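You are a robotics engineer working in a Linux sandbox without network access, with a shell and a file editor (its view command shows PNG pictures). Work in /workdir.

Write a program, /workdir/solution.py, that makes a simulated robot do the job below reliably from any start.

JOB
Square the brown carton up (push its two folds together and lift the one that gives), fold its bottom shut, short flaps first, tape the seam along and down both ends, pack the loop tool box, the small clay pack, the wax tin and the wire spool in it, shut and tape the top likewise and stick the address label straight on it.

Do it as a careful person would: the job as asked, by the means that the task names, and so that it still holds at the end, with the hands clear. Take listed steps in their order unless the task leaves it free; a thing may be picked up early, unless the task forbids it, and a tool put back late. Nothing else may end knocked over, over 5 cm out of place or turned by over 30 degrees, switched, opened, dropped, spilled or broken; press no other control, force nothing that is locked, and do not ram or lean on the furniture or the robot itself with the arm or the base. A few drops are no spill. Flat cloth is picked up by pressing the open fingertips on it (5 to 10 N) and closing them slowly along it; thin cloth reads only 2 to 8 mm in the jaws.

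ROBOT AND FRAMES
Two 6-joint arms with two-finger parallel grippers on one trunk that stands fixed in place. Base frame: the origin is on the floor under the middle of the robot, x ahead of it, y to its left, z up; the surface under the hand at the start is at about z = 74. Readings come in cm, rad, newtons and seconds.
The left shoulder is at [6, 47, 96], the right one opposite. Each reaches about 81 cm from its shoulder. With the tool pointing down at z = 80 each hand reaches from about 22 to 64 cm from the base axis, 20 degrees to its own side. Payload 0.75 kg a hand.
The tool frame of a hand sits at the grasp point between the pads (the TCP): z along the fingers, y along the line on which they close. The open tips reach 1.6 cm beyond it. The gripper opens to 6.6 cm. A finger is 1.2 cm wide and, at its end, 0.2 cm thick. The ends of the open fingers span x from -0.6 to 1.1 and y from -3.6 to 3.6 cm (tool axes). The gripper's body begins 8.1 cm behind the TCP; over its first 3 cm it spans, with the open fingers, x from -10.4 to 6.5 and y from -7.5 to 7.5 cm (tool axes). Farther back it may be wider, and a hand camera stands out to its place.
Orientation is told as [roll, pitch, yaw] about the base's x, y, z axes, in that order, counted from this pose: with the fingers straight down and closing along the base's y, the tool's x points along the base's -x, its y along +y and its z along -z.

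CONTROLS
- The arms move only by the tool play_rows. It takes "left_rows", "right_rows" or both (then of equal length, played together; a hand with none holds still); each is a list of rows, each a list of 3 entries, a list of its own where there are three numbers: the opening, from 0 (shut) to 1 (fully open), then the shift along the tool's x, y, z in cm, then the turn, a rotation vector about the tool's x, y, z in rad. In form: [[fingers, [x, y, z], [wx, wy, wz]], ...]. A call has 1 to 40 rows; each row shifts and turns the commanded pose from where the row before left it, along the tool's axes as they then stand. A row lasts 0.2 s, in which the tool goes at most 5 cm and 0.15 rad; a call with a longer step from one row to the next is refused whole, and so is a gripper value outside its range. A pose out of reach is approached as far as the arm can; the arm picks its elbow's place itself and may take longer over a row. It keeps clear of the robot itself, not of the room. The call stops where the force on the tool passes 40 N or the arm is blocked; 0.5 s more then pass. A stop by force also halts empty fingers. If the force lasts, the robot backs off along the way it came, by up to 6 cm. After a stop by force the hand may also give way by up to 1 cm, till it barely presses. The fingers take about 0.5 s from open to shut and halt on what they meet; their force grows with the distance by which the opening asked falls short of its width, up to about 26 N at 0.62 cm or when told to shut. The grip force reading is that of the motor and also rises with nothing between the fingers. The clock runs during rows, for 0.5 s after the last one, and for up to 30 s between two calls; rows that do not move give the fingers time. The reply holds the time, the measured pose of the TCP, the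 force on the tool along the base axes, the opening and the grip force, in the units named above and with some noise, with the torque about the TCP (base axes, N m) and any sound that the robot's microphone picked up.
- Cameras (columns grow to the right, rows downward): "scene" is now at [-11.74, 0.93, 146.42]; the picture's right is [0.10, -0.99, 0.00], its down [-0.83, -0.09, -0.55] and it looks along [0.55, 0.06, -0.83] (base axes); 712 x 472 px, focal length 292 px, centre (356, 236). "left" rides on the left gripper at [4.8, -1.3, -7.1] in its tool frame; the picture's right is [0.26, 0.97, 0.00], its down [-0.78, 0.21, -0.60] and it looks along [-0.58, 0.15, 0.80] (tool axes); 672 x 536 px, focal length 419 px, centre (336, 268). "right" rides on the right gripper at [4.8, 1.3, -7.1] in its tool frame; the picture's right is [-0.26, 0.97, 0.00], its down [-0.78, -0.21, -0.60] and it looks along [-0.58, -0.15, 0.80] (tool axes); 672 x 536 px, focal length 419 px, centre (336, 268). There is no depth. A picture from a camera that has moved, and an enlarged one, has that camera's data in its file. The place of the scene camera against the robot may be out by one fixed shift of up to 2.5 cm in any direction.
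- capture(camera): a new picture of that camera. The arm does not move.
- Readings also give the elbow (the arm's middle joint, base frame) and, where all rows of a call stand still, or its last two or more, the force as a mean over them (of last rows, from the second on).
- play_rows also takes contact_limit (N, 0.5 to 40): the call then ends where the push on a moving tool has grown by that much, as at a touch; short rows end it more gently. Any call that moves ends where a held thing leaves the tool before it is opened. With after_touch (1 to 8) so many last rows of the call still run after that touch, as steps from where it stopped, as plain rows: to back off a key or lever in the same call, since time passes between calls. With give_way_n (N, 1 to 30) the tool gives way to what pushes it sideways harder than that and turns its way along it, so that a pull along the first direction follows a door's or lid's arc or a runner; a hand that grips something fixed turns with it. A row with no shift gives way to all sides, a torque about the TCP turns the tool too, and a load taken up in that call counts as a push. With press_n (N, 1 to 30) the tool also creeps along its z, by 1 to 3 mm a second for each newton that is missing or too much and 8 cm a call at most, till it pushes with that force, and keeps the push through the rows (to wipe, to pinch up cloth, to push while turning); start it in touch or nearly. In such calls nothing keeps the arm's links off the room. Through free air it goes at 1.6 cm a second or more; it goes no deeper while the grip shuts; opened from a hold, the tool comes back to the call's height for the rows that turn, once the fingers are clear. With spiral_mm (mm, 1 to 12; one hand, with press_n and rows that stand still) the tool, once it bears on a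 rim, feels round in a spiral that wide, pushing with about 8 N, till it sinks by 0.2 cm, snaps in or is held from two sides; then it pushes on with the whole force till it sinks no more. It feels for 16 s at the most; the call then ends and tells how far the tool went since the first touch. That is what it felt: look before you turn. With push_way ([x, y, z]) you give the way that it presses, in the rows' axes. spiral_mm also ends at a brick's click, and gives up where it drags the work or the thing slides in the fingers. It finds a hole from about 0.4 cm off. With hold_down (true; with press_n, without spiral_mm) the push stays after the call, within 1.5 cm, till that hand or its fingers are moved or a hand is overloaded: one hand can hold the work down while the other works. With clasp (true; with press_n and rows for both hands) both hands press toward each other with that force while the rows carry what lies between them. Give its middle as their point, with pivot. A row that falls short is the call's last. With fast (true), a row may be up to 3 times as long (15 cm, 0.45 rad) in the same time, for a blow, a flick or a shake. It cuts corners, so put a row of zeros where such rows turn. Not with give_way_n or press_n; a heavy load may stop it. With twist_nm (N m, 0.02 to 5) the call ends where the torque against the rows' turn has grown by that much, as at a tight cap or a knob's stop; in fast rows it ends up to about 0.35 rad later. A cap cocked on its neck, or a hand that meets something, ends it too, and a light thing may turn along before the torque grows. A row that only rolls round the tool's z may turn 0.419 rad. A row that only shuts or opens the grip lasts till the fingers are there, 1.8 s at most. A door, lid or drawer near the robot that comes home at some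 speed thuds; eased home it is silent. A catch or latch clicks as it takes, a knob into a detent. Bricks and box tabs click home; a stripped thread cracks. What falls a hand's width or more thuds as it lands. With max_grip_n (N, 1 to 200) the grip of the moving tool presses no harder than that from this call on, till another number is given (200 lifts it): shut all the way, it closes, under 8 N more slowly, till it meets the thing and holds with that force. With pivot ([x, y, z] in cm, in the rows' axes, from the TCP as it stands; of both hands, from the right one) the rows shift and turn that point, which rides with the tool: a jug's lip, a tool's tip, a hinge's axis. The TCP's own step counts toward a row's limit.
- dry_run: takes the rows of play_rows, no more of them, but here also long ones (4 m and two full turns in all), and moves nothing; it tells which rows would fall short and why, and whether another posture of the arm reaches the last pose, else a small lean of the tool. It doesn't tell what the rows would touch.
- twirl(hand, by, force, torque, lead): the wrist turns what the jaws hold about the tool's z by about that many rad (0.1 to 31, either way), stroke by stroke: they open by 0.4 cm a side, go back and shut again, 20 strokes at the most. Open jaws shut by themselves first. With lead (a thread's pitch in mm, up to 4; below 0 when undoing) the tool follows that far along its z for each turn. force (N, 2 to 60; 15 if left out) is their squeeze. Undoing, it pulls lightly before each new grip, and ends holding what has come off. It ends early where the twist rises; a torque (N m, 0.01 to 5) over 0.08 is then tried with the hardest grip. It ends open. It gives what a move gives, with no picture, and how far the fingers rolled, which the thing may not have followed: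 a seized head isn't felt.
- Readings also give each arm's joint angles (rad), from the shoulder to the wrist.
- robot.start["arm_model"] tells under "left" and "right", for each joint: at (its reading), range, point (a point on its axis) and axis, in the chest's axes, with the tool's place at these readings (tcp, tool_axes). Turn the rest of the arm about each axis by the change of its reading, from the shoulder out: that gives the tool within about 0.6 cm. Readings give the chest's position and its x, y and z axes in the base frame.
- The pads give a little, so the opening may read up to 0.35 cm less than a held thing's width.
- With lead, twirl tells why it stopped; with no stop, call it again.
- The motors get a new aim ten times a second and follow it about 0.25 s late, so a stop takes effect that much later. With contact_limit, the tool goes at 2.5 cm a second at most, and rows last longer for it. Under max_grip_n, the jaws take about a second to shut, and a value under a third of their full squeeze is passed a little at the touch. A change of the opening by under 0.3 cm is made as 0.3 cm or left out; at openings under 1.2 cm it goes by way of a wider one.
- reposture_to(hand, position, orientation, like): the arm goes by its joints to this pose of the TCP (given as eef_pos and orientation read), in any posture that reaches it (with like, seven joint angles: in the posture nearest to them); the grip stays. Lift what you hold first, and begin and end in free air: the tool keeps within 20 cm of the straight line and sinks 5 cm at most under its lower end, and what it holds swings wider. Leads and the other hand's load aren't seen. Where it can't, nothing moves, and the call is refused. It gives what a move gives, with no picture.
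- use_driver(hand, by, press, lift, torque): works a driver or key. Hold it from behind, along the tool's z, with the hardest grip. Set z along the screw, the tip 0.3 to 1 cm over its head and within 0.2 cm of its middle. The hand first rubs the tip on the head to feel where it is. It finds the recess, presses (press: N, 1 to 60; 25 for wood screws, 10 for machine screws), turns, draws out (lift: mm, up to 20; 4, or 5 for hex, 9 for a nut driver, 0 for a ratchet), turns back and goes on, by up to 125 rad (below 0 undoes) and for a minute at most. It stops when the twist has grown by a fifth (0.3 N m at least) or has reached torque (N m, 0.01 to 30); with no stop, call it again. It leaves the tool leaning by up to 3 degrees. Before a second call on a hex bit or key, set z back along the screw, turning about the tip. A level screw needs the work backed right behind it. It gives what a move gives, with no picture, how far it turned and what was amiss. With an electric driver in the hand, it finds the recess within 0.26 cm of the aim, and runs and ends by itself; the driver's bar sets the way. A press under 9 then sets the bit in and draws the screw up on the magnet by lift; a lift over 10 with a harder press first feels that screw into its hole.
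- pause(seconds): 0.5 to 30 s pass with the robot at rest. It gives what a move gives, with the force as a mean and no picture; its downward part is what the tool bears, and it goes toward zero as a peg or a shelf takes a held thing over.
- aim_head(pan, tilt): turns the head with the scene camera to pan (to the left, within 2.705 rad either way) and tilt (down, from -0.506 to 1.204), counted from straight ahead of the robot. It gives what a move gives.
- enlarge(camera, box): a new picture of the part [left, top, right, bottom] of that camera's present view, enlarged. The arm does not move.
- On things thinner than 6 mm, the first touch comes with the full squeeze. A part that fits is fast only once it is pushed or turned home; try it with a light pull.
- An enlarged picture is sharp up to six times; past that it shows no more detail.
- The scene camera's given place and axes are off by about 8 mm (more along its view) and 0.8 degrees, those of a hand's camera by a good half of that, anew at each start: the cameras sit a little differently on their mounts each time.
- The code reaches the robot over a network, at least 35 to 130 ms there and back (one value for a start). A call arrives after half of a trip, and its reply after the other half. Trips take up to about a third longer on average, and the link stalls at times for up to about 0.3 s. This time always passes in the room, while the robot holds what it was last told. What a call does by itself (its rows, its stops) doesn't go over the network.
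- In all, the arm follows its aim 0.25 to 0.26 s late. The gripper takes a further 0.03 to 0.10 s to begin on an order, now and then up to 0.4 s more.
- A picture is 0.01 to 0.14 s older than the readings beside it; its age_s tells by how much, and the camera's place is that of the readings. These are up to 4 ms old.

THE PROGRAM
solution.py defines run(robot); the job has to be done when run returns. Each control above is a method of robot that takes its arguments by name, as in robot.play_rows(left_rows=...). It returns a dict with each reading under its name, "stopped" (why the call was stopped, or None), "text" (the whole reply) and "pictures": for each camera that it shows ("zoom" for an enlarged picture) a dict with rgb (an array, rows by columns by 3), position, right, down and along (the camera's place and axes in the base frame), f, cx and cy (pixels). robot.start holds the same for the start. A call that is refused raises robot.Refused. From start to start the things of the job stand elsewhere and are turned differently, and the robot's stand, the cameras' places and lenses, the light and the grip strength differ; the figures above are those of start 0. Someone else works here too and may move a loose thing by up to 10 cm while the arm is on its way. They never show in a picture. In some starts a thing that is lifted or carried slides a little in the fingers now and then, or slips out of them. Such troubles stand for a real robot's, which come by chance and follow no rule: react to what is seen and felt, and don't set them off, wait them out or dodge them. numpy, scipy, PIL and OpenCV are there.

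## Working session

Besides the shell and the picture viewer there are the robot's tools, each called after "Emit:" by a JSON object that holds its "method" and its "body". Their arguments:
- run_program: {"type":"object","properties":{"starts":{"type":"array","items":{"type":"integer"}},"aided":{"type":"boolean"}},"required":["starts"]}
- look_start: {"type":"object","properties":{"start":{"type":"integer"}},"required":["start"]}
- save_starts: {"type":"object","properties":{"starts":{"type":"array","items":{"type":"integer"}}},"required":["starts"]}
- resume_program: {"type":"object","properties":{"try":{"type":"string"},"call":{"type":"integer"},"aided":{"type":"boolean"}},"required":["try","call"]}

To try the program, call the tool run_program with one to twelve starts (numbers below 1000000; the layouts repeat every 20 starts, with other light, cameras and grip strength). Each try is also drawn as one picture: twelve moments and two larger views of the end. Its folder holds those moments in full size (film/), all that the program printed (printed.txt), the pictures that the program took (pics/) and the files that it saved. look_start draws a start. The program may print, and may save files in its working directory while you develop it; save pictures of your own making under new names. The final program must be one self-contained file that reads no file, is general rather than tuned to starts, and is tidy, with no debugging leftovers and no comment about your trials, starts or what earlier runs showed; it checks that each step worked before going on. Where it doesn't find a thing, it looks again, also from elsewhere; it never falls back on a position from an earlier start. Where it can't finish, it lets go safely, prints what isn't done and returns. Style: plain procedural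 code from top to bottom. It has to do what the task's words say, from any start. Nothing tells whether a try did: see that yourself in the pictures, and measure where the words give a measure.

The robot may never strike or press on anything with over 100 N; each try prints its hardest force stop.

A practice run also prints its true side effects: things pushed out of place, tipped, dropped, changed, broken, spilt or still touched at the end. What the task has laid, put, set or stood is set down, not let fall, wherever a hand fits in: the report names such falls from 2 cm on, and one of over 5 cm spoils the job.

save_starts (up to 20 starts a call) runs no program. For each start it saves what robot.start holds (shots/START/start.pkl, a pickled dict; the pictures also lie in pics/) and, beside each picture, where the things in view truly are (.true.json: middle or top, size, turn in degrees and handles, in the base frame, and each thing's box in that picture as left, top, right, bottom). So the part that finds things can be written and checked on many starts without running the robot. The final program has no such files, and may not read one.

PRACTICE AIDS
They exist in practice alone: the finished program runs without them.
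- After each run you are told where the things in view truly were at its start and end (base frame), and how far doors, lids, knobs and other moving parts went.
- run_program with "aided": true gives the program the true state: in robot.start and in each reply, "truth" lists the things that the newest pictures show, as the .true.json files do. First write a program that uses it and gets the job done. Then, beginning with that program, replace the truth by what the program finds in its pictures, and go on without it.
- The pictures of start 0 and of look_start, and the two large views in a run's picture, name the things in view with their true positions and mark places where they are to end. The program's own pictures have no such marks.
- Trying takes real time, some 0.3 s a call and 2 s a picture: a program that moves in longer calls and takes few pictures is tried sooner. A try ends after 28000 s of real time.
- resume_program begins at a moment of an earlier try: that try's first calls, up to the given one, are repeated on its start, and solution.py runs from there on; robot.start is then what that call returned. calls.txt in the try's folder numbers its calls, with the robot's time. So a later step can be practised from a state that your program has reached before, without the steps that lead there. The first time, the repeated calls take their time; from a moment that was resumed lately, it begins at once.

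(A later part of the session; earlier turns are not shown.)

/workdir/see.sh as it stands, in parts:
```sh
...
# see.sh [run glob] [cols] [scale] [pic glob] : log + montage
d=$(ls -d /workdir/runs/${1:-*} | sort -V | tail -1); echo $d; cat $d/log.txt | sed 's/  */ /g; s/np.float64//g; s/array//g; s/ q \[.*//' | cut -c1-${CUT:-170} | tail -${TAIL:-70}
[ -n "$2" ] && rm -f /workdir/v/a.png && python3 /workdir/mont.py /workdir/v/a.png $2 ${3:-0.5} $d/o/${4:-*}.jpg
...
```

Emit:
{"method": "run_program", "body": {"starts": [0,3,4,7,9,11,15,41], "aided": true}}

```text
start 0: the program ran to its end; ended at 1052 s after 557 calls; force stops 0; side effects: none; picture: runs/127_start0/film.png
truly, at the start (base frame, cm): loop tool box middle [46.4, 32.8, 75.2], turned 85.0 degrees; brown carton inside top [46.0, -1.6, 81.8], turned -110.0 degrees; small clay pack middle [29.3, 13.8, 75.6], turned 82.0 degrees; wax tin middle [46.7, 15.9, 75.3], turned -165.0 degrees; wire spool middle [64.1, 35.3, 75.7], turned 173.0 degrees; address label middle [60.9, 23.7, 81.5], turned -104.0 degrees; lid middle [46.0, 52.5, 84.6], turned -90.0 degrees; shellac tub middle [46.0, 52.5, 79.4], turned -90.0 degrees; brown carton back bottom flap middle [36.8, -14.3, 75.1], turned to 0.0 degrees (shut 90.0, open 0.0); label feeder middle [63.5, 23.1, 77.7], turned -104.0 degrees; brown carton front bottom flap middle [41.8, -0.2, 74.2], turned to 0.0 degrees (shut 90.0, open 0.0); brown carton back wall middle [45.0, -17.2, 75.1], turned to 178.0 degrees (shut 90.0, open 0.0); brown carton left bottom flap middle [43.4, 3.0, 74.8], turned to 0.0 degrees (shut 90.0, open 0.0); brown carton left wall middle [51.1, 0.3, 74.8], turned to 2.0 degrees (shut 90.0, open 0.0);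 brown carton back top flap middle [53.1, -20.1, 75.1], turned to 0.0 degrees (shut 90.0, open 0.0); brown carton front top flap middle [58.1, -5.9, 74.2], turned to 0.0 degrees (shut 90.0, open 0.0)
truly, at the end (base frame, cm): brown carton middle [26.9, -11.2, 86.4], turned -62.0 degrees; loop tool box middle [46.4, 32.8, 75.2], turned 85.0 degrees; brown carton inside top [33.7, -7.6, 90.6], turned -62.0 degrees; small clay pack middle [33.7, 29.4, 75.6], turned 179.0 degrees; wax tin middle [46.9, 17.1, 75.3], turned -165.0 degrees; wire spool middle [64.1, 35.3, 75.7], turned 173.0 degrees; address label middle [60.9, 23.7, 81.5], turned -104.0 degrees; lid middle [46.0, 52.5, 84.6], turned -90.0 degrees; lid middle [46.0, -62.0, 84.6], turned -90.0 degrees; shellac tub middle [46.0, 52.5, 79.4], turned -90.0 degrees; clay slip tub middle [46.0, -62.0, 79.4], turned -90.0 degrees
truly, parts that move: brown carton back bottom flap turns from 90 (shut) to 0 (open) degrees: 0 at the start, -24.3 to 90.6 on the way, 90.6 at the end; brown carton front bottom flap turns from 90 (shut) to 0 (open) degrees: 0 at the start, -24.9 to 90.5 on the way, 90.4 at the end; brown carton back wall turns from 90 (shut) to 0 (open) degrees: 178 at the start, 45 to 178 on the way, 92.6 at the end; brown carton left bottom flap turns from 90 (shut) to 0 (open) degrees: 0 at the start, 0 to 161.1 on the way, 96.6 at the end; brown carton left wall turns from 90 (shut) to 0 (open) degrees: 2 at the start, 2 to 135 on the way, 87.4 at the end; brown carton back top flap turns from 90 (shut) to 0 (open) degrees: 0 at the start, -0.3 to 1.3 on the way, 0.1 at the end; brown carton front top flap turns from 90 (shut) to 0 (open) degrees: 0 at the start, 0 to 1.7 on the way, 0.2 at the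 end; brown carton left top flap turns from 90 (shut) to 0 (open) degrees: 0 at the start, 0 to 0.4 on the way, 0.3 at the end

start 3: the program ran to its end; ended at 1054 s after 544 calls; force stops 0; side effects: none; picture: runs/127_start3/film.png
truly, at the start (base frame, cm): brown carton middle [45.1, -12.6, 74.2], turned -91.0 degrees; loop tool box middle [35.9, 27.6, 75.2], turned 18.0 degrees; brown carton inside top [40.9, -12.6, 81.8], turned -91.0 degrees; small clay pack middle [49.7, 19.0, 75.6], turned 4.0 degrees; wax tin middle [47.7, 9.2, 75.3], turned 6.0 degrees; wire spool middle [40.6, 11.6, 75.7], turned -81.0 degrees; address label middle [62.2, 14.0, 81.5], turned -90.0 degrees; brown carton front bottom flap middle [36.5, -12.5, 74.2], turned to 0.0 degrees (shut 90.0, open 0.0); brown carton left bottom flap middle [36.9, -9.0, 74.8], turned to 0.0 degrees (shut 90.0, open 0.0); brown carton back bottom flap middle [36.3, -27.5, 75.1], turned to 0.0 degrees (shut 90.0, open 0.0); brown carton left wall middle [45.2, -9.1, 74.8], turned to 2.0 degrees (shut 90.0, open 0.0); brown carton back wall middle [45.0, -27.6, 75.1], turned to 178.0 degrees (shut 90.0, open 0.0); brown carton front top flap middle [53.8, -12.7, 74.2], turned to 0.0 degrees (shut 90.0, open 0.0); brown carton left top flap middle [53.4, -9.2, 74.8], turned to 0.0 degrees (shut 90.0, open 0.0); brown carton back top flap middle [53.6, -27.7, 75.1], turned to 0.0 degrees (shut 90.0, open 0.0); lid middle [46.0, 42.5, 84.6], turned -90.0 degrees
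truly, at the end (base frame, cm): brown carton middle [27.3, -13.3, 86.4], turned -74.0 degrees; loop tool box middle [35.9, 27.6, 75.2], turned 18.0 degrees; brown carton inside top [34.7, -11.2, 90.6], turned -74.0 degrees; small clay pack middle [49.7, 19.0, 75.6], turned 4.0 degrees; wax tin middle [48.1, 10.4, 75.3], turned 4.0 degrees; wire spool middle [39.8, 15.4, 75.7], turned 159.0 degrees; address label middle [62.2, 14.0, 81.5], turned -90.0 degrees; lid middle [46.0, 42.5, 84.6], turned -90.0 degrees; lid middle [46.0, -72.0, 84.6], turned -90.0 degrees; shellac tub middle [46.0, 42.5, 79.4], turned -90.0 degrees; clay slip tub middle [46.0, -72.0, 79.4], turned -90.0 degrees; red tape gun middle [47.4, -48.1, 76.9], turned 6.0 degrees; brown carton right wall middle [37.8, -22.3, 86.4], turned to 87.4 degrees (shut 90.0, open 0.0); brown carton right bottom flap middle [36.9, -18.7, 90.1], turned to 100.3 degrees (shut 90.0, open 0.0)
truly, parts that move: brown carton front bottom flap turns from 90 (shut) to 0 (open) degrees: 0 at the start, -26.8 to 90.7 on the way, 90.5 at the end; brown carton left bottom flap turns from 90 (shut) to 0 (open) degrees: 0 at the start, -1.2 to 169.4 on the way, 99.3 at the end; brown carton back bottom flap turns from 90 (shut) to 0 (open) degrees: 0 at the start, -25.1 to 90.6 on the way, 90.6 at the end; brown carton left wall turns from 90 (shut) to 0 (open) degrees: 2 at the start, 2 to 135 on the way, 87.4 at the end; brown carton back wall turns from 90 (shut) to 0 (open) degrees: 178 at the start, 45 to 178 on the way, 92.6 at the end; brown carton front top flap turns from 90 (shut) to 0 (open) degrees: 0 at the start, -0.5 to 1.5 on the way, 0.1 at the end; brown carton left top flap turns from 90 (shut) to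 0 (open) degrees: 0 at the start, 0 to 0.3 on the way, 0.3 at the end; brown carton back top flap turns from 90 (shut) to 0 (open) degrees: 0 at the start, -0.7 to 1.4 on the way, 0.1 at the end

start 4: the program ran to its end; ended at 1097 s after 571 calls; force stops 0; side effects: none; picture: runs/127_start4/film.png
truly, at the start (base frame, cm): brown carton middle [36.7, -13.4, 74.2], turned -68.0 degrees; loop tool box middle [40.3, 20.0, 75.2], turned 6.0 degrees; brown carton inside top [32.8, -15.0, 81.8], turned -68.0 degrees; small clay pack middle [42.4, 32.2, 75.6], turned -3.0 degrees; wax tin middle [33.5, 11.7, 75.3], turned 110.0 degrees; wire spool middle [32.1, 27.7, 75.7], turned 2.0 degrees; address label middle [58.5, 19.2, 81.5], turned -104.0 degrees; brown carton left wall middle [35.4, -10.2, 74.8], turned to 2.0 degrees (shut 90.0, open 0.0); brown carton left bottom flap middle [27.8, -13.3, 74.8], turned to 0.0 degrees (shut 90.0, open 0.0); brown carton left top flap middle [43.0, -7.1, 74.8], turned to 0.0 degrees (shut 90.0, open 0.0); brown carton front bottom flap middle [28.7, -16.7, 74.2], turned to 0.0 degrees (shut 90.0, open 0.0); brown carton front top flap middle [44.7, -10.2, 74.2], turned to 0.0 degrees (shut 90.0, open 0.0); brown carton back wall middle [42.4, -27.3, 75.1], turned to 178.0 degrees (shut 90.0, open 0.0); brown carton back bottom flap middle [34.4, -30.6, 75.1], turned to 0.0 degrees (shut 90.0, open 0.0); brown carton back top flap middle [50.4, -24.0, 75.1], turned to 0.0 degrees (shut 90.0, open 0.0); lid middle [46.0, 42.5, 84.6], turned -90.0 degrees
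truly, at the end (base frame, cm): brown carton middle [26.8, -13.0, 86.4], turned -75.0 degrees; loop tool box middle [40.3, 20.0, 75.2], turned 6.0 degrees; brown carton inside top [34.3, -11.0, 90.6], turned -75.0 degrees; small clay pack middle [32.2, 39.2, 75.6], turned 79.0 degrees; wax tin middle [46.0, 11.8, 75.3], turned 30.0 degrees; wire spool middle [32.1, 27.7, 75.7], turned 2.0 degrees; address label middle [58.5, 19.2, 81.5], turned -104.0 degrees; lid middle [46.0, 42.5, 84.6], turned -90.0 degrees; lid middle [46.0, -72.0, 84.6], turned -90.0 degrees; shellac tub middle [46.0, 42.5, 79.4], turned -90.0 degrees; clay slip tub middle [46.0, -72.0, 79.4], turned -90.0 degrees; brown carton right wall middle [37.3, -22.1, 86.4], turned to 87.4 degrees (shut 90.0, open 0.0); red tape gun middle [48.0, -47.0, 76.9], turned 1.0 degrees; brown carton right bottom flap middle [36.4, -18.4, 90.2], turned to 99.4 degrees (shut 90.0, open 0.0)
truly, parts that move: brown carton left wall turns from 90 (shut) to 0 (open) degrees: 2 at the start, 2 to 135 on the way, 87.4 at the end; brown carton left bottom flap turns from 90 (shut) to 0 (open) degrees: 0 at the start, 0 to 155.7 on the way, 91.3 at the end; brown carton left top flap turns from 90 (shut) to 0 (open) degrees: 0 at the start, -1 to 0.1 on the way, -1 at the end; brown carton front bottom flap turns from 90 (shut) to 0 (open) degrees: 0 at the start, -25.4 to 90.4 on the way, 90.3 at the end; brown carton front top flap turns from 90 (shut) to 0 (open) degrees: 0 at the start, -0.1 to 3.3 on the way, 0.7 at the end; brown carton back wall turns from 90 (shut) to 0 (open) degrees: 178 at the start, 45 to 178 on the way, 92.6 at the end; brown carton back bottom flap turns from 90 (shut) to 0 (open) degrees: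 0 at the start, -25 to 90.5 on the way, 90.4 at the end; brown carton back top flap turns from 90 (shut) to 0 (open) degrees: 0 at the start, -1.4 to 1 on the way, -0.4 at the end

start 7: the program ran to its end; ended at 1171 s after 645 calls; force stops 0; side effects: none; picture: runs/127_start7/film.png
truly, at the start (base frame, cm): brown carton middle [40.6, -8.0, 74.2], turned -65.0 degrees; loop tool box middle [40.3, 17.1, 75.2], turned -104.0 degrees; brown carton inside top [36.8, -9.8, 81.8], turned -65.0 degrees; small clay pack middle [50.1, 35.8, 75.6], turned -172.0 degrees; wax tin middle [29.6, 9.2, 75.3], turned 97.0 degrees; wire spool middle [30.0, 25.2, 75.7], turned -90.0 degrees; address label middle [53.6, 18.5, 81.5], turned -54.0 degrees; lid middle [41.0, 47.5, 84.6], turned -90.0 degrees; label feeder middle [55.7, 20.1, 77.7], turned -54.0 degrees; brown carton left bottom flap middle [31.7, -8.3, 74.8], turned to 0.0 degrees (shut 90.0, open 0.0); brown carton front bottom flap middle [32.8, -11.7, 74.2], turned to 0.0 degrees (shut 90.0, open 0.0); brown carton left wall middle [39.1, -4.9, 74.8], turned to 2.0 degrees (shut 90.0, open 0.0); shellac tub middle [41.0, 47.5, 79.4], turned -90.0 degrees; brown carton left top flap middle [46.6, -1.4, 74.8], turned to 0.0 degrees (shut 90.0, open 0.0); brown carton front top flap middle [48.4, -4.4, 74.2], turned to 0.0 degrees (shut 90.0, open 0.0); brown carton back bottom flap middle [39.1, -25.3, 75.1], turned to 0.0 degrees (shut 90.0, open 0.0)
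truly, at the end (base frame, cm): brown carton middle [25.9, -12.9, 86.4], turned -71.0 degrees; loop tool box middle [38.9, 20.6, 75.2], turned 101.0 degrees; brown carton inside top [33.2, -10.4, 90.6], turned -71.0 degrees; small clay pack middle [50.1, 35.8, 75.6], turned -172.0 degrees; wax tin middle [37.3, 32.0, 75.3], turned 157.0 degrees; wire spool middle [30.0, 25.2, 75.7], turned -90.0 degrees; address label middle [53.6, 18.5, 81.5], turned -54.0 degrees; lid middle [41.0, 47.5, 84.6], turned -90.0 degrees; lid middle [41.0, -67.0, 84.6], turned -90.0 degrees; shellac tub middle [41.0, 47.5, 79.4], turned -90.0 degrees; clay slip tub middle [41.0, -67.0, 79.4], turned -90.0 degrees; red tape gun middle [42.9, -42.1, 76.9], turned -1.0 degrees; brown carton right wall middle [36.9, -21.3, 86.4], turned to 87.4 degrees (shut 90.0, open 0.0); brown carton right bottom flap middle [35.8, -17.7, 90.3], turned to 97.3 degrees (shut 90.0, open 0.0)
truly, parts that move: brown carton left bottom flap turns from 90 (shut) to 0 (open) degrees: 0 at the start, -1.3 to 159.6 on the way, 95 at the end; brown carton front bottom flap turns from 90 (shut) to 0 (open) degrees: 0 at the start, -25.4 to 90.5 on the way, 90.3 at the end; brown carton left wall turns from 90 (shut) to 0 (open) degrees: 2 at the start, 2 to 135 on the way, 87.4 at the end; brown carton left top flap turns from 90 (shut) to 0 (open) degrees: 0 at the start, 0 to 0.6 on the way, 0.6 at the end; brown carton front top flap turns from 90 (shut) to 0 (open) degrees: 0 at the start, 0 to 1.7 on the way, 0.7 at the end; brown carton back bottom flap turns from 90 (shut) to 0 (open) degrees: 0 at the start, -25.5 to 90.7 on the way, 90.5 at the end; brown carton back wall turns from 90 (shut) to 0 (open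) degrees: 178 at the start, 45 to 178 on the way, 92.6 at the end; brown carton back top flap turns from 90 (shut) to 0 (open) degrees: 0 at the start, -0.5 to 1.6 on the way, 0.3 at the end
While trying to make room: the loop tool box is not in the left hand

start 9: the program ran to its end; ended at 1024 s after 558 calls; force stops 0; side effects: none; picture: runs/127_start9/film.png
truly, at the start (base frame, cm): loop tool box middle [33.8, 10.9, 75.2], turned 12.0 degrees; brown carton inside top [33.6, -12.7, 81.8], turned -76.0 degrees; small clay pack middle [58.3, 37.4, 75.6], turned -20.0 degrees; wax tin middle [38.6, 20.4, 75.3], turned 109.0 degrees; wire spool middle [34.5, 31.1, 75.7], turned 176.0 degrees; address label middle [49.4, 16.7, 81.5], turned -65.0 degrees; lid middle [41.0, 47.5, 84.6], turned -90.0 degrees; brown carton left wall middle [36.8, -8.3, 74.8], turned to 2.0 degrees (shut 90.0, open 0.0); label feeder middle [51.8, 17.8, 77.7], turned -65.0 degrees; brown carton left bottom flap middle [28.8, -10.2, 74.8], turned to 0.0 degrees (shut 90.0, open 0.0); shellac tub middle [41.0, 47.5, 79.4], turned -90.0 degrees; brown carton front bottom flap middle [29.3, -13.7, 74.2], turned to 0.0 degrees (shut 90.0, open 0.0); brown carton left top flap middle [44.8, -6.3, 74.8], turned to 0.0 degrees (shut 90.0, open 0.0); brown carton front top flap middle [46.0, -9.6, 74.2], turned to 0.0 degrees (shut 90.0, open 0.0); brown carton back wall middle [41.2, -26.2, 75.1], turned to 178.0 degrees (shut 90.0, open 0.0); brown carton back bottom flap middle [32.8, -28.3, 75.1], turned to 0.0 degrees (shut 90.0, open 0.0)
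truly, at the end (base frame, cm): brown carton middle [25.6, -10.4, 86.4], turned -74.0 degrees; loop tool box middle [28.0, 41.8, 75.2], turned 80.0 degrees; brown carton inside top [33.0, -8.3, 90.6], turned -74.0 degrees; small clay pack middle [58.3, 37.4, 75.6], turned -20.0 degrees; wax tin middle [38.6, 20.4, 75.3], turned 109.0 degrees; wire spool middle [34.5, 31.1, 75.7], turned 176.0 degrees; address label middle [49.4, 16.7, 81.5], turned -65.0 degrees; lid middle [41.0, 47.5, 84.6], turned -90.0 degrees; lid middle [40.6, -68.8, 84.6], turned -81.0 degrees; shellac tub middle [41.0, 47.5, 79.4], turned -90.0 degrees; clay slip tub middle [40.6, -68.8, 79.4], turned -81.0 degrees; red tape gun middle [43.1, -43.2, 76.9], turned 5.0 degrees; brown carton right wall middle [36.1, -19.1, 86.4], turned to 88.9 degrees (shut 90.0, open 0.0)
truly, parts that move: brown carton left wall turns from 90 (shut) to 0 (open) degrees: 2 at the start, 2 to 135 on the way, 88.9 at the end; brown carton left bottom flap turns from 90 (shut) to 0 (open) degrees: 0 at the start, -0.2 to 161.9 on the way, 98.5 at the end; brown carton front bottom flap turns from 90 (shut) to 0 (open) degrees: 0 at the start, -25.4 to 90.8 on the way, 90.7 at the end; brown carton left top flap turns from 90 (shut) to 0 (open) degrees: 0 at the start, 0 to 0 on the way, 0 at the end; brown carton front top flap turns from 90 (shut) to 0 (open) degrees: 0 at the start, 0 to 1.5 on the way, 0.7 at the end; brown carton back wall turns from 90 (shut) to 0 (open) degrees: 178 at the start, 45 to 178 on the way, 91.1 at the end; brown carton back bottom flap turns from 90 (shut) to 0 (open) degrees: 0 at the start, -24.5 to 90.7 on the way, 90.6 at the end; brown carton back top flap turns from 90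 (shut) to 0 (open) degrees: 0 at the start, -0.3 to 1.2 on the way, 0.6 at the end

start 11: the program ran to its end; ended at 346 s after 298 calls; force stops 0; side effects: none; picture: runs/127_start11/film.png
truly, at the start (base frame, cm): brown carton middle [41.9, -7.3, 74.2], turned -70.0 degrees; loop tool box middle [61.0, 6.2, 75.2], turned 21.0 degrees; brown carton inside top [37.9, -8.8, 81.8], turned -70.0 degrees; small clay pack middle [39.3, 14.5, 75.6], turned 167.0 degrees; wax tin middle [47.5, 24.2, 75.3], turned 33.0 degrees; wire spool middle [41.5, 35.9, 75.7], turned -100.0 degrees; address label middle [64.5, 23.0, 81.5], turned -105.0 degrees; brown carton left bottom flap middle [32.9, -6.8, 74.8], turned to 0.0 degrees (shut 90.0, open 0.0); brown carton front bottom flap middle [33.7, -10.2, 74.2], turned to 0.0 degrees (shut 90.0, open 0.0); brown carton left wall middle [40.7, -4.0, 74.8], turned to 2.0 degrees (shut 90.0, open 0.0); lid middle [51.0, 47.5, 84.6], turned -90.0 degrees; brown carton back bottom flap middle [38.7, -24.4, 75.1], turned to 0.0 degrees (shut 90.0, open 0.0); brown carton back wall middle [46.9, -21.5, 75.1], turned to 178.0 degrees (shut 90.0, open 0.0); brown carton left top flap middle [48.4, -1.3, 74.8], turned to 0.0 degrees (shut 90.0, open 0.0); brown carton front top flap middle [50.0, -4.4, 74.2], turned to 0.0 degrees (shut 90.0, open 0.0); shellac tub middle [51.0, 47.5, 79.4], turned -90.0 degrees
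truly, at the end (base frame, cm): brown carton middle [41.9, -7.3, 74.2], turned -70.0 degrees; loop tool box middle [63.1, -1.0, 75.2], turned 28.0 degrees; brown carton inside top [37.9, -8.8, 81.8], turned -70.0 degrees; small clay pack middle [44.7, 15.6, 75.6], turned 160.0 degrees; wax tin middle [47.5, 24.2, 75.3], turned 33.0 degrees; wire spool middle [41.5, 35.9, 75.7], turned -100.0 degrees; address label middle [64.5, 23.0, 81.5], turned -105.0 degrees; lid middle [51.0, 47.5, 84.6], turned -90.0 degrees; lid middle [51.0, -67.0, 84.6], turned -90.0 degrees; shellac tub middle [51.0, 47.5, 79.4], turned -90.0 degrees; clay slip tub middle [51.0, -67.0, 79.4], turned -90.0 degrees
truly, parts that move: brown carton left bottom flap turns from 90 (shut) to 0 (open) degrees: 0 at the start, 0 to 0 on the way, 0 at the end; brown carton front bottom flap turns from 90 (shut) to 0 (open) degrees: 0 at the start, 0 to 0 on the way, 0 at the end; brown carton left wall turns from 90 (shut) to 0 (open) degrees: 2 at the start, 2 to 2 on the way, 2 at the end; brown carton back bottom flap turns from 90 (shut) to 0 (open) degrees: 0 at the start, 0 to 0 on the way, 0 at the end; brown carton back wall turns from 90 (shut) to 0 (open) degrees: 178 at the start, 178 to 178 on the way, 178 at the end; brown carton left top flap turns from 90 (shut) to 0 (open) degrees: 0 at the start, 0 to 0 on the way, 0 at the end; brown carton front top flap turns from 90 (shut) to 0 (open) degrees: 0 at the start, 0 to 0 on the way, 0 at the end; brown carton back top flap turns from 90 (shut) to 0 (open) degrees: 0 at the start, 0 to 0 on the way, 0 at the end
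While trying to make room: the loop tool box has been moved
While trying to make room: the loop tool box lies where it cannot be gripped
While trying to make room: the loop tool box lies where it cannot be gripped
While trying to make room: the loop tool box lies where it cannot be gripped
While trying to make room: the loop tool box lies where it cannot be gripped
While trying to make room: the loop tool box lies where it cannot be gripped
While trying to make room: the loop tool box lies where it cannot be gripped
While trying to make room: the loop tool box lies where it cannot be gripped
While trying to make room: the loop tool box lies where it cannot be gripped
While trying to make room: the loop tool box lies where it cannot be gripped
While trying to make room: the loop tool box lies where it cannot be gripped
FAILED make room

start 15: the program ran to its end; ended at 1103 s after 596 calls; force stops 0; side effects: none; picture: runs/127_start15/film.png
truly, at the start (base frame, cm): loop tool box middle [38.7, 16.7, 75.2], turned -25.0 degrees; brown carton inside top [40.3, -11.4, 81.8], turned -93.0 degrees; small clay pack middle [34.4, 29.3, 75.6], turned -71.0 degrees; wax tin middle [49.8, 26.8, 75.3], turned -18.0 degrees; wire spool middle [38.2, 7.1, 75.7], turned -124.0 degrees; address label middle [55.6, 11.7, 81.5], turned -96.0 degrees; lid middle [41.0, 42.5, 84.6], turned -90.0 degrees; brown carton back bottom flap middle [35.2, -26.2, 75.1], turned to 0.0 degrees (shut 90.0, open 0.0); brown carton front bottom flap middle [35.9, -11.2, 74.2], turned to 0.0 degrees (shut 90.0, open 0.0); brown carton left bottom flap middle [36.5, -7.7, 74.8], turned to 0.0 degrees (shut 90.0, open 0.0); brown carton back wall middle [43.9,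 -26.6, 75.1], turned to 178.0 degrees (shut 90.0, open 0.0); brown carton left wall middle [44.7, -8.1, 74.8], turned to 2.0 degrees (shut 90.0, open 0.0); shellac tub middle [41.0, 42.5, 79.4], turned -90.0 degrees; brown carton back top flap middle [52.5, -27.0, 75.1], turned to 0.0 degrees (shut 90.0, open 0.0); brown carton front top flap middle [53.2, -12.0, 74.2], turned to 0.0 degrees (shut 90.0, open 0.0); label feeder middle [58.2, 11.5, 77.7], turned -96.0 degrees
truly, at the end (base frame, cm): brown carton middle [27.0, -14.2, 86.4], turned -69.0 degrees; loop tool box middle [38.7, 16.7, 75.2], turned -25.0 degrees; brown carton inside top [34.2, -11.4, 90.6], turned -69.0 degrees; small clay pack middle [34.4, 29.3, 75.6], turned -71.0 degrees; wax tin middle [49.8, 26.8, 75.3], turned -18.0 degrees; wire spool middle [27.3, 23.4, 75.7], turned -163.0 degrees; address label middle [55.6, 11.7, 81.5], turned -96.0 degrees; lid middle [41.0, 42.5, 84.6], turned -90.0 degrees; lid middle [41.2, -72.3, 84.6], turned -93.0 degrees; shellac tub middle [41.0, 42.5, 79.4], turned -90.0 degrees; clay slip tub middle [41.2, -72.3, 79.4], turned -93.0 degrees; red tape gun middle [43.4, -47.2, 76.9], turned 1.0 degrees; brown carton right wall middle [38.3, -22.2, 86.4], turned to 87.4 degrees (shut 90.0, open 0.0); brown carton right bottom flap middle [37.1, -18.7, 90.0], turned to 102.7 degrees (shut 90.0, open 0.0)
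truly, parts that move: brown carton back bottom flap turns from 90 (shut) to 0 (open) degrees: 0 at the start, -25 to 90.7 on the way, 90.6 at the end; brown carton front bottom flap turns from 90 (shut) to 0 (open) degrees: 0 at the start, -27.2 to 90.5 on the way, 90.4 at the end; brown carton left bottom flap turns from 90 (shut) to 0 (open) degrees: 0 at the start, 0 to 163.6 on the way, 96.1 at the end; brown carton back wall turns from 90 (shut) to 0 (open) degrees: 178 at the start, 45 to 178 on the way, 92.6 at the end; brown carton left wall turns from 90 (shut) to 0 (open) degrees: 2 at the start, 2 to 135 on the way, 87.4 at the end; brown carton back top flap turns from 90 (shut) to 0 (open) degrees: 0 at the start, 0 to 1.5 on the way, 0.5 at the end; brown carton front top flap turns from 90 (shut) to 0 (open) degrees: 0 at the start, 0 to 2.2 on the way, 1.3 at the end; brown carton left top flap turns from 90 (shut) to 0 (open) degrees: 0 at the start, 0 to 0 on the way, -0 at the end
While trying to make room: the wire spool has been moved

start 41: the program ran to its end; ended at 1382 s after 739 calls; force stops 0; side effects: none; picture: runs/127_start41/film.png
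truly, at the start (base frame, cm): brown carton middle [46.1, -10.1, 74.2], turned -80.0 degrees; loop tool box middle [43.2, 26.8, 75.2], turned 101.0 degrees; brown carton inside top [42.0, -10.9, 81.8], turned -80.0 degrees; small clay pack middle [36.1, 14.3, 75.6], turned -170.0 degrees; wax tin middle [32.1, 5.7, 75.3], turned -168.0 degrees; wire spool middle [56.7, 23.4, 75.7], turned 171.0 degrees; address label middle [59.7, 6.8, 81.5], turned -80.0 degrees; brown carton front bottom flap middle [37.6, -11.6, 74.2], turned to 0.0 degrees (shut 90.0, open 0.0); brown carton left bottom flap middle [37.4, -8.1, 74.8], turned to 0.0 degrees (shut 90.0, open 0.0); brown carton left wall middle [45.5, -6.7, 74.8], turned to 2.0 degrees (shut 90.0, open 0.0); brown carton back bottom flap middle [40.2, -26.4, 75.1], turned to 0.0 degrees (shut 90.0, open 0.0); brown carton back wall middle [48.7, -24.9, 75.1], turned to 178.0 degrees (shut 90.0, open 0.0); brown carton left top flap middle [53.6, -5.3, 74.8], turned to 0.0 degrees (shut 90.0, open 0.0); brown carton front top flap middle [54.6, -8.7, 74.2], turned to 0.0 degrees (shut 90.0, open 0.0); brown carton back top flap middle [57.2, -23.4, 75.1], turned to 0.0 degrees (shut 90.0, open 0.0); lid middle [46.0, 42.5, 84.6], turned -90.0 degrees
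truly, at the end (base frame, cm): brown carton middle [30.7, -15.8, 86.4], turned -59.0 degrees; loop tool box middle [43.2, 26.8, 75.2], turned 101.0 degrees; brown carton inside top [37.3, -11.8, 90.6], turned -59.0 degrees; small clay pack middle [33.0, 19.9, 75.6], turned -170.0 degrees; wax tin middle [48.0, 13.5, 75.3], turned 171.0 degrees; wire spool middle [56.7, 23.4, 75.7], turned 171.0 degrees; address label middle [59.7, 6.8, 81.5], turned -80.0 degrees; lid middle [46.0, 42.5, 84.6], turned -90.0 degrees; lid middle [46.0, -72.0, 84.6], turned -90.0 degrees; shellac tub middle [46.0, 42.5, 79.4], turned -90.0 degrees; clay slip tub middle [46.0, -72.0, 79.4], turned -90.0 degrees; red tape gun middle [48.1, -47.1, 76.9], turned -3.0 degrees
truly, parts that move: brown carton front bottom flap turns from 90 (shut) to 0 (open) degrees: 0 at the start, -25.4 to 90.7 on the way, 90.4 at the end; brown carton left bottom flap turns from 90 (shut) to 0 (open) degrees: 0 at the start, -1.1 to 161 on the way, 97.8 at the end; brown carton left wall turns from 90 (shut) to 0 (open) degrees: 2 at the start, 2 to 135 on the way, 87.5 at the end; brown carton back bottom flap turns from 90 (shut) to 0 (open) degrees: 0 at the start, -25.7 to 90.7 on the way, 90.5 at the end; brown carton back wall turns from 90 (shut) to 0 (open) degrees: 178 at the start, 45 to 178 on the way, 92.5 at the end; brown carton left top flap turns from 90 (shut) to 0 (open) degrees: 0 at the start, 0 to 0 on the way, -0 at the end; brown carton front top flap turns from 90 (shut) to 0 (open) degrees: 0 at the start, -1 to 1.9 on the way, 0.2 at the end; brown carton back top flap turns from 90 (shut) to 0 (open) degrees: 0 at the start, -0.9 to 1.4 on the way, -0.1 at the end
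While trying to make room: the clay pack has been moved
While trying to drop: a pose is out of reach of the right hand
```

```bash
cd /workdir; for s in 0 3 4 7 9 15 41; do echo "=== $s"; sed -n '/== done 6/,$p' runs/127_start$s/log.txt | sed 's/  */ /g' | grep -E "\] gun |note (draw|replace)|dropped|MISHAP|tape the" | sed 's/^\[[0-9]*\] //; s/next [0-9.]* //; s/ err.*//; s/note //' | cut -c1-70 | awk '/^dropped/{printf "\n  D"; next} {printf " | %s",$0} END{print ""}'; done
```

```text
=== 0
 | gun 0.82 [0. 0.] [ 51.9 -36.5 5.6]
  D | gun 0.84 [-21. 90.] [ 52. -32.2 63.4] next 0.65 | replace 2.5 1 15 0 1.5 | gun 0.81 [0. 0.] [ 51.4 -36. 1.9] next 0.47 | gun 0.81 [0. 0.] [ 51.4 -36. 1.9] next 0.48 | gun 0.82 [0. 0.] [ 51.4 -36. 1.5] next 0.0 | == done 9 tape the bottom tries 2 call 432 t 855.8 | gun 0.79 [0. 0.] [ 50.8 -36.6 6.8]
  D | gun 0.86 [-21. 90.] [ 48.4 -35.2 108.4] | replace 2.5 1 0 0 0.8 | gun 0.82 [0. 0.] [ 51.8 -35.5 2.2] next 0.47 | gun 0.85 [0. 0.] [ 51.8 -35.5 2.2]
  D | gun 0.80 [0. 0.] [ 58.8 -41.5 105. ] next 0.72 | replace 2.5 1 -15 0 1.3 | gun 0.84 [0. 0.] [ 52.1 -36.4 6. ] next 0.47
=== 3
 | gun 0.86 [0. 0.] [ 52.1 -46.4 6. ]
  D | gun 0.87 [-20. 90.] [ 54. -46.2 74.2] | replace 2.5 1 0 0 0.9 | gun 0.80 [0. 0.] [ 52.2 -45.5 -3.4] | gun 0.81 [0. 0.] [ 52.2 -45.5 -3.8] | gun 0.85 [0. 0.] [ 52.1 -45.5 -3.8] next 0.0 | == done 9 tape the bottom tries 2 call 410 t 844.4 | gun 0.81 [0. 0.] [ 52. -46.4 6.8]
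  D | gun 0.85 [-22. 90.] [ 47.9 -45.6 57. ] | replace 2.5 1 15 0 2.0 | gun 0.79 [0. 0.] [ 52.1 -45.6 -2.2] | gun 0.82 [0. 0.] [ 51.9 -45.4 -1.5]
  D | gun 0.10 [ 0. 180.] [ 44.9 -49.2 -102.8] | gun 0.70 [ 0. 180.] [ 45.5 -36. 87.8] next -0.63 | replace 6 1 0 0 2.4 | gun 0.81 [0. 0.] [ 51.1 -46.2 6.8]
=== 4
 | gun 0.94 [0. 0.] [ 52.2 -46.5 6. ]
  D | gun 0.87 [-20. 90.] [ 54.9 -43.2 78. ] | replace 2.5 1 15 0 2.0 | gun 0.82 [0. 0.] [ 52.4 -46.4 -4.5] | gun 0.82 [0. 0.] [ 52.2 -46.2 -4.1] | gun 0.94 [0. 0.] [ 51.9 -46.2 -4.1] next 0.0 | == done 9 tape the bottom tries 2 call 427 t 883.8 | gun 0.82 [0. 0.] [ 52. -46.4 7.1]
  D | gun 0.87 [-21. 90.] [ 44.5 -41.6 121.1] | replace 6 1 15 0 2.1 | gun 0.83 [0. 0.] [ 52.1 -46. 1.5] | gun 0.95 [0. 0.] [ 51.8 -46. 1.5]
  D | gun 0.88 [-20. 90.] [ 50.8 -45. 66. ] | replace 2.5 1 15 0 1.2 | gun 0.86 [0. 0.] [ 52.2 -45.5 1.5]
=== 7
 | gun 0.91 [0. 0.] [ 47.5 -42.1 4.9]
  D | gun 0.88 [-20. 90.] [ 41. -39.4 89.6] | replace 2.5 1 15 0 1.6 | gun 0.85 [0. 0.] [ 47.6 -42. -3.4] | gun 0.83 [0. 0.] [ 47.6 -42. -3. ] | gun 0.90 [0. 0.] [ 47.2 -42. -3. ] next 0.0 | == done 9 tape the bottom tries 2 call 502 t 975.7 | gun 0.79 [0. 0.] [ 47.4 -42. 6. ]
  D | gun 0.87 [-20. 90.] [ 49.1 -39.4 73.9] | replace 2.5 1 15 0 2.0 | gun 0.85 [0. 0.] [ 47.1 -41.6 -1.5] | gun 0.90 [0. 0.] [ 46.9 -41.6 -1.1]
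  D | gun 0.86 [-20. 90.] [ 47.8 -39. 68.2] | replace 2.5 1 15 0 2.0 | gun 0.84 [0. 0.] [ 47.2 -41.2 -0.8]
=== 9
 | gun 0.94 [0. 0.] [ 47.2 -41.8 5.6]
  D | gun 0.86 [-21. 90.] [ 47. -38.8 55.5] | replace 2.5 1 15 0 2.0 | gun 0.85 [0. 0.] [ 47.2 -41. -3.4] | gun 0.84 [0. 0.] [ 47.4 -41.2 -3.8] | gun 0.93 [0. 0.] [ 47.1 -41.2 -3.8] next 0.0 | == done 9 tape the bottom tries 2 call 427 t 828.0 | gun 0.77 [0. 0.] [ 47.1 -41.8 5.6]
  D | gun 0.88 [-21. 90.] [ 40. -38. 81.] | replace 2.5 1 15 0 2.0 | gun 0.85 [0. 0.] [ 47.2 -41. -2.6] | gun 0.94 [0. 0.] [ 47.2 -41.2 -3. ]
  D | gun 0.85 [0. 0.] [ 45.4 -56.1 15. ] | replace 6 1 15 0 0.8 | gun 0.86 [0. 0.] [ 47. -41.6 5.2]
=== 15
 | gun 0.89 [0. 0.] [ 48. -46.8 5.6]
  D | gun 0.51 [ 0. 180.] [ 40.1 -51.5 124.9] next -0.3 | replace 2.5 1 15 0 0.1 | gun 0.71 [ 0. 180.] [ 27.5 -51.8 -157.5] | replace 6 1 0 0 2.4 | gun 0.82 [0. 0.] [ 47.9 -46.5 6.8] | gun 0.82 [0. 0.] [ 47.9 -46.5 6.8] | gun 0.91 [0. 0.] [ 47.8 -46.5 6.8] next 0.0 | == done 9 tape the bottom tries 2 call 469 t 912.0 | gun 0.89 [0. 0.] [ 48.5 -46.8 6.8]
  D | gun 0.89 [0. 0.] [ 53.4 -54.1 33. ] | replace 2.5 -1 -15 0 0.5 | gun 0.82 [0. 0.] [ 48.6 -46.5 5.2] | gun 0.89 [0. 0.] [ 48.5 -46.8 4.5]
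  D | gun 0.84 [-20. 90.] [ 50. -42.9 80.6] | replace 2.5 1 15 0 2.0 | gun 0.82 [0. 0.] [ 48.2 -45.9 1.1]
=== 41
 | gun 0.94 [0. 0.] [ 52.2 -46.8 5.2]
  D | gun 0.89 [-21. 90.] [ 54.2 -41. 69. ] | replace 2.5 1 15 0 1.9 | gun 0.80 [0. 0.] [ 52.1 -45.9 -3. ] | gun 0.81 [0. 0.] [ 52.4 -45.9 -3. ] | gun 0.90 [0. 0.] [ 52.4 -46. -3.4] next 0.0 | gun 0.82 [0. 0.] [ 53.4 -46.5 6.4] | gun 0.92 [0. 0.] [ 53.8 -46.8 5.6] next 0.0 | == done 9 tape the bottom tries 3 call 564 t 1130.7 | gun 0.83 [0. 0.] [ 53.6 -46.5 6.8] | MISHAP a pose is out of reach of the right hand | gun 0.89 [0. 0.] [ 53.9 -46.2 6. ]
  D | gun 0.90 [-21. 90.] [ 55.4 -43.8 77.6] | replace 2.5 1 15 0 1.9 | gun 0.79 [0. 0.] [ 51.9 -45.9 -2.2] | gun 0.93 [0. 0.] [ 52. -46. -2.2]
  D | gun 0.88 [-21. 90.] [ 49. -42.9 63.4] | replace 2.5 1 15 0 1.9 | gun 0.79 [0. 0.] [ 52.2 -45.9 -1.9]
```

```bash
cd /workdir; sed -n 1,235p dev/front.py
```

```text
from job import *


# ---------------------------------------------------------------- surveying the table

def look_for_item(robot, name):
    last = [(*S['things'][name][:2], 13)] if name in S['things'] else []
    look_for(robot, name, lambda shot, *where: find_item(shot, name, *where), last + [(43, 21, 23), (42, 45, 22), (42, -20, 22)])


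def look_for_label(robot):
    last = [(*S['things']['label'][:2], 12)] if 'label' in S['things'] else []
    look_for(robot, 'label', find_label, last + [(53, 16, 14), (48, 20, 24)])


def note_flat(place):
    S['flat'], S['things']['carton'] = place, (*place, LENGTH + WIDTH, WALL + 2 * FLAP, 0, 1.2)


def get_bearings(robot):
    note_flat(calibrate(robot))
    S['overview'] = take(robot, 'scene')
    S['edge'] = table_edge(S['overview'])
    S['station'] = vec(np.clip(S['edge'] + 6.5, 33.5, 37), -10.4, 13.5)
    return True


def survey(robot):
    look_for_gun(robot)
    S['gun home'] = S['gun']
    find_tub(close_up(robot, vec(46, -68, TABLE + 6), 20), 'right tub', (46, -69), 14)
    look_for_label(robot)
    shot = close_up(robot, vec(45, 25, TABLE), 29)
    find_tub(shot, 'left tub', (46, 45), 14)
    for name in ITEMS:
        if not find_item(shot, name, (43, 21), 23):
            look_for_item(robot, name)
    plan_room()
    return True


# ---------------------------------------------------------------- picking the items
# The style of a grasp is the tool's lean along the item, its tilt across it and how far from the middle it grips.

USUAL = (16, 0, 0)


def in_hand(place, lean, tilt, slide):
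    """The tool's pose on an item that lies at a place."""
    R = rz(place[2]) @ rx(tilt) @ leaning(vec(1, 0, 0), lean, vec(1, 0, 0))
    return at(placed(vec(slide - lean / 50, 0, 0.9 + abs(tilt) / 30), place), R)


def item_place(name):
    return vec(*S['things'][name][:3])


def item_opening(name, play=2.2):
    return min(1, (ITEMS[name][0][1] + play) / 6.6)


def over_item(p, R):
    """The pose from which the hand's camera sees the item that the given pose would grip."""
    return p + 11.5 * UP + 6 * unit(R[:, 0] * vec(1, 1, 0)), R


def grasp_merit(name, place, style):
    """Above zero where the left hand can reach an item at a place and fits in there."""
    p, R = in_hand(place, *style)
    reach = ease('left', [(p, R), (p + 9 * UP, R), over_item(p, R)])
    if reach < 0:
        return reach - 5
    points = hull(p, R, item_opening(name))
    room = min(clearance(points, others(name)), points[:len(BODY_POINTS), 2].min() - TABLE)
    return min(room, 12 * reach, 1.8) + 0.1 * reach


def best_grasp(name, place, styles):
    """The merit, the place with the yaw that the hand takes, and the style of the best grasp."""
    turned = [place + vec(0, 0, angle) for angle in range(0, 360, 20 if ITEMS[name][0][2] else 180)]
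    choices = [(grasp_merit(name, place, style), place, style) for place in turned for style in styles]
    return max(choices, key=lambda choice: choice[0] - np.abs(np.subtract(choice[2], USUAL)) @ vec(0.004, 0.025, 0.06))


def all_styles(name):
    spare = (ITEMS[name][0][0] - ITEMS[name][0][1]) / 2.1
    return [(lean, tilt, slide) for lean in (-25, -12, 0, 16, 30, 42, 52) for tilt in (-14, 0, 14)
            for slide in {-spare, -spare / 2, 0, spare / 2, spare}]


def sight_item(robot, name, styles):
    """Brings the left hand over an item, following it if it has been moved; gives its place and the style of the grasp."""
    for _ in range(4):
        merit, known, style = best_grasp(name, item_place(name), styles)
        DEBUG(robot, 'grasp', name, known, merit, style)
        if merit < 0:
            break
        p, R = over_item(*in_hand(known, *style))
        S['left']['grip'] = item_opening(name)
        swing(robot, 'left', p + 7 * UP, R)
        move(robot, 'left', p)
        if not find_item(take(robot, 'left'), name, known, 12):
            look_for_item(robot, name)
        elif np.linalg.norm((item_place(name) - known)[:2]) < 1.5:
            place = item_place(name)
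            place[2] = known[2] + (0 if ITEMS[name][0][2] else (place[2] - known[2] + 90) % 180 - 90)
            return place, style
    raise Mishap(f'the {name} lies where it cannot be gripped')


def pick(robot, name, styles):
    place, style = S['grasp'] = sight_item(robot, name, styles)
    p, R = in_hand(place, *style)
    move(robot, 'left', p + 10 * UP, R)
    move(robot, 'left', p + 4.5 * UP)
    settle(robot, 'left')
    shot = take(robot, 'left')
    there = covered(shot, item_colour(shot, name), [solid(S['things'][name], ITEMS[name][2])])[1]
    DEBUG(robot, 'item', name + ' there', there, shot)
    if there < 0.05:
        raise Mishap(f'the {name} has been moved')
    move(robot, 'left', p, step=0.7)
    settle(robot, 'left', within=0.25, times=1)
    hold('left', name, 2)
    grip(robot, 'left', 0, 7, max_grip_n=12)
    DEBUG(None, 'width', 'left')
    if width('left') > ITEMS[name][0][1] + 0.7:
        hold('left', None)
        raise Mishap(f'the {name} is not held squarely')
    shift(robot, 'left', 5 * UP, step=1)


def release(robot, name):
    hold('left', None)
    grip(robot, 'left', item_opening(name, 1.3), 4, max_grip_n=200)


def set_down(robot, name, place, style, lift):
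    """Carries the held item to a place, at least so high, and lets it go there."""
    p, R = in_hand(place, *style)
    shift(robot, 'left', max(0, p[2] + lift - S['left']['aim'][0][2]) * UP)
    swing(robot, 'left', p + lift * UP, R)
    move(robot, 'left', p + 1.5 * UP)
    settle(robot, 'left')
    move(robot, 'left', p - 0.15 * UP, step=0.4)
    S['things'][name] = (*place, *ITEMS[name][0])
    release(robot, name)
    shift(robot, 'left', 18 * UP)


# ---------------------------------------------------------------- making room

def packing_station():
    return S['station'] + vec(0, 3, -6.5)


def packing_merit(name, place):
    """The merit of the usual grasp when the carton stands ready to be packed."""
    present, S['things']['carton'] = S['things']['carton'], (*packing_station(), 23, 23, 0, 17.5)
    merit = best_grasp(name, place, [USUAL])[0]
    S['things']['carton'] = present
    return merit


def out_of_the_way(thing):
    """How far a thing keeps from the room that the work on the carton needs."""
    return np.maximum(beside(S['room'], thing), S['room'][:, 2] - TABLE - thing[6]).min()


def free_place(name, start, style):
    """A place near by, out of the way of the work, where a held item can be set down and taken again."""
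    size, choices = ITEMS[name][0], []
    footprint = solid((0, 0, 0, *size)) - TABLE * UP if size[2] else lattice(*np.outer((*size[:2], 0), (-0.5, 0.5)), spacing=1.5)
    tub = S['things'].get('left tub', (46, 37))
    for place in lattice((S['edge'] + 4, 58), (12, tub[1] + 2), (0, 0), spacing=2):
        for place in place + np.outer(range(0, 180, 180 if size[2] else 20), UP):
            points = placed(footprint, place)
            room = min(clearance(points, others(name)), points[:, 0].min() - S['edge'] + 1, out_of_the_way((*place, *size)) + 0.8)
            if room > 1.8 and (place[0] < tub[0] or place[1] < tub[1] - 9):
                choices.append((min(room, 4) - 0.04 * np.linalg.norm((place - start)[:2]), place))
    for _, place in sorted(choices, key=first, reverse=True):
        merit, place, _ = best_grasp(name, place, [style])
        if min(merit, packing_merit(name, place)) > 0.9:
            return place
    return start


def shift_item(robot, name):
    pick(robot, name, all_styles(name))
    start, style = S['grasp']
    goal = free_place(name, start, style)
    DEBUG(robot, 'goal', name, goal)
    room = min(clearance(np.vstack([solid((*place, *ITEMS[name][0])), hull(*in_hand(place, *style), 1)]) + 5 * UP, others(name))
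               for place in np.linspace(start, goal, 12))
    set_down(robot, name, goal, style, 5 if room > 0.8 else 13)


def make_room(robot):
    """Sets aside an item that is in the way, or that the hand could not take later; done when there is none."""
    park(robot, *HANDS)
    shot = close_up(robot, vec(45, 28, TABLE), 32)
    for name in ITEMS:
        if not find_item(shot, name, item_place(name), 12):
            look_for_item(robot, name)
    misplaced = [name for name in ITEMS if out_of_the_way(S['things'][name]) < 0.5 or packing_merit(name, item_place(name)) < 0.4]
    if misplaced:
        shift_item(robot, max(misplaced, key=lambda name: best_grasp(name, item_place(name), all_styles(name))[0]))
    return not misplaced


# ---------------------------------------------------------------- squaring the carton

def at_left_fold(flat, gap, height, lean, push=0):
    e = rz(flat[2])[:, 0]
    return *at(placed(vec(-18.5 - gap, 0, height), flat), leaning(-e, lean, e)), 0.75, push * e


def at_right_fold(flat, angle, gap, below, push=0):
    e, (c, s) = rz(flat[2])[:, 0], cos_sin(angle)
    return *at(placed(vec(4.1 + 15 * c + gap, 0, 15 * s - below), flat), leaning(e, 4, e)), 0.75, -push * e


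def squaring_room(flat):
    """Points that the carton and the hands come to as it is squared."""
    sheet = lattice((-18.7, 18.7), (-12.6, 12.6), (0, 0))
    wall = lattice((0, 10.6), (-12.6, 12.6), (0, 0)) @ [(-1, 0, 0.95), (0, 1, 0), UP] - vec(18.7, 0, 0)
    hands = [at_left_fold(flat, 1.3, 0, 20), at_left_fold(flat, 0.5, 0.2, 38), at_right_fold(flat, 0, 1.3, 0)]
    return np.vstack([placed(np.vstack([sheet, wall]), flat)] + [hull(*pose[:3]) for pose in hands])


def plan_room():
    """Chooses where the flat carton is to be squared, as far from the items as the gun and the feeder allow."""
    def merit(flat):
        room = clearance(squaring_room(flat), others('carton', *ITEMS))
        return 3 * min(room, 2) - 0.25 * abs(flat[1] + 18) - 0.4 * (flat[0] - near) - 0.1 * abs(flat[2] + 82)
```

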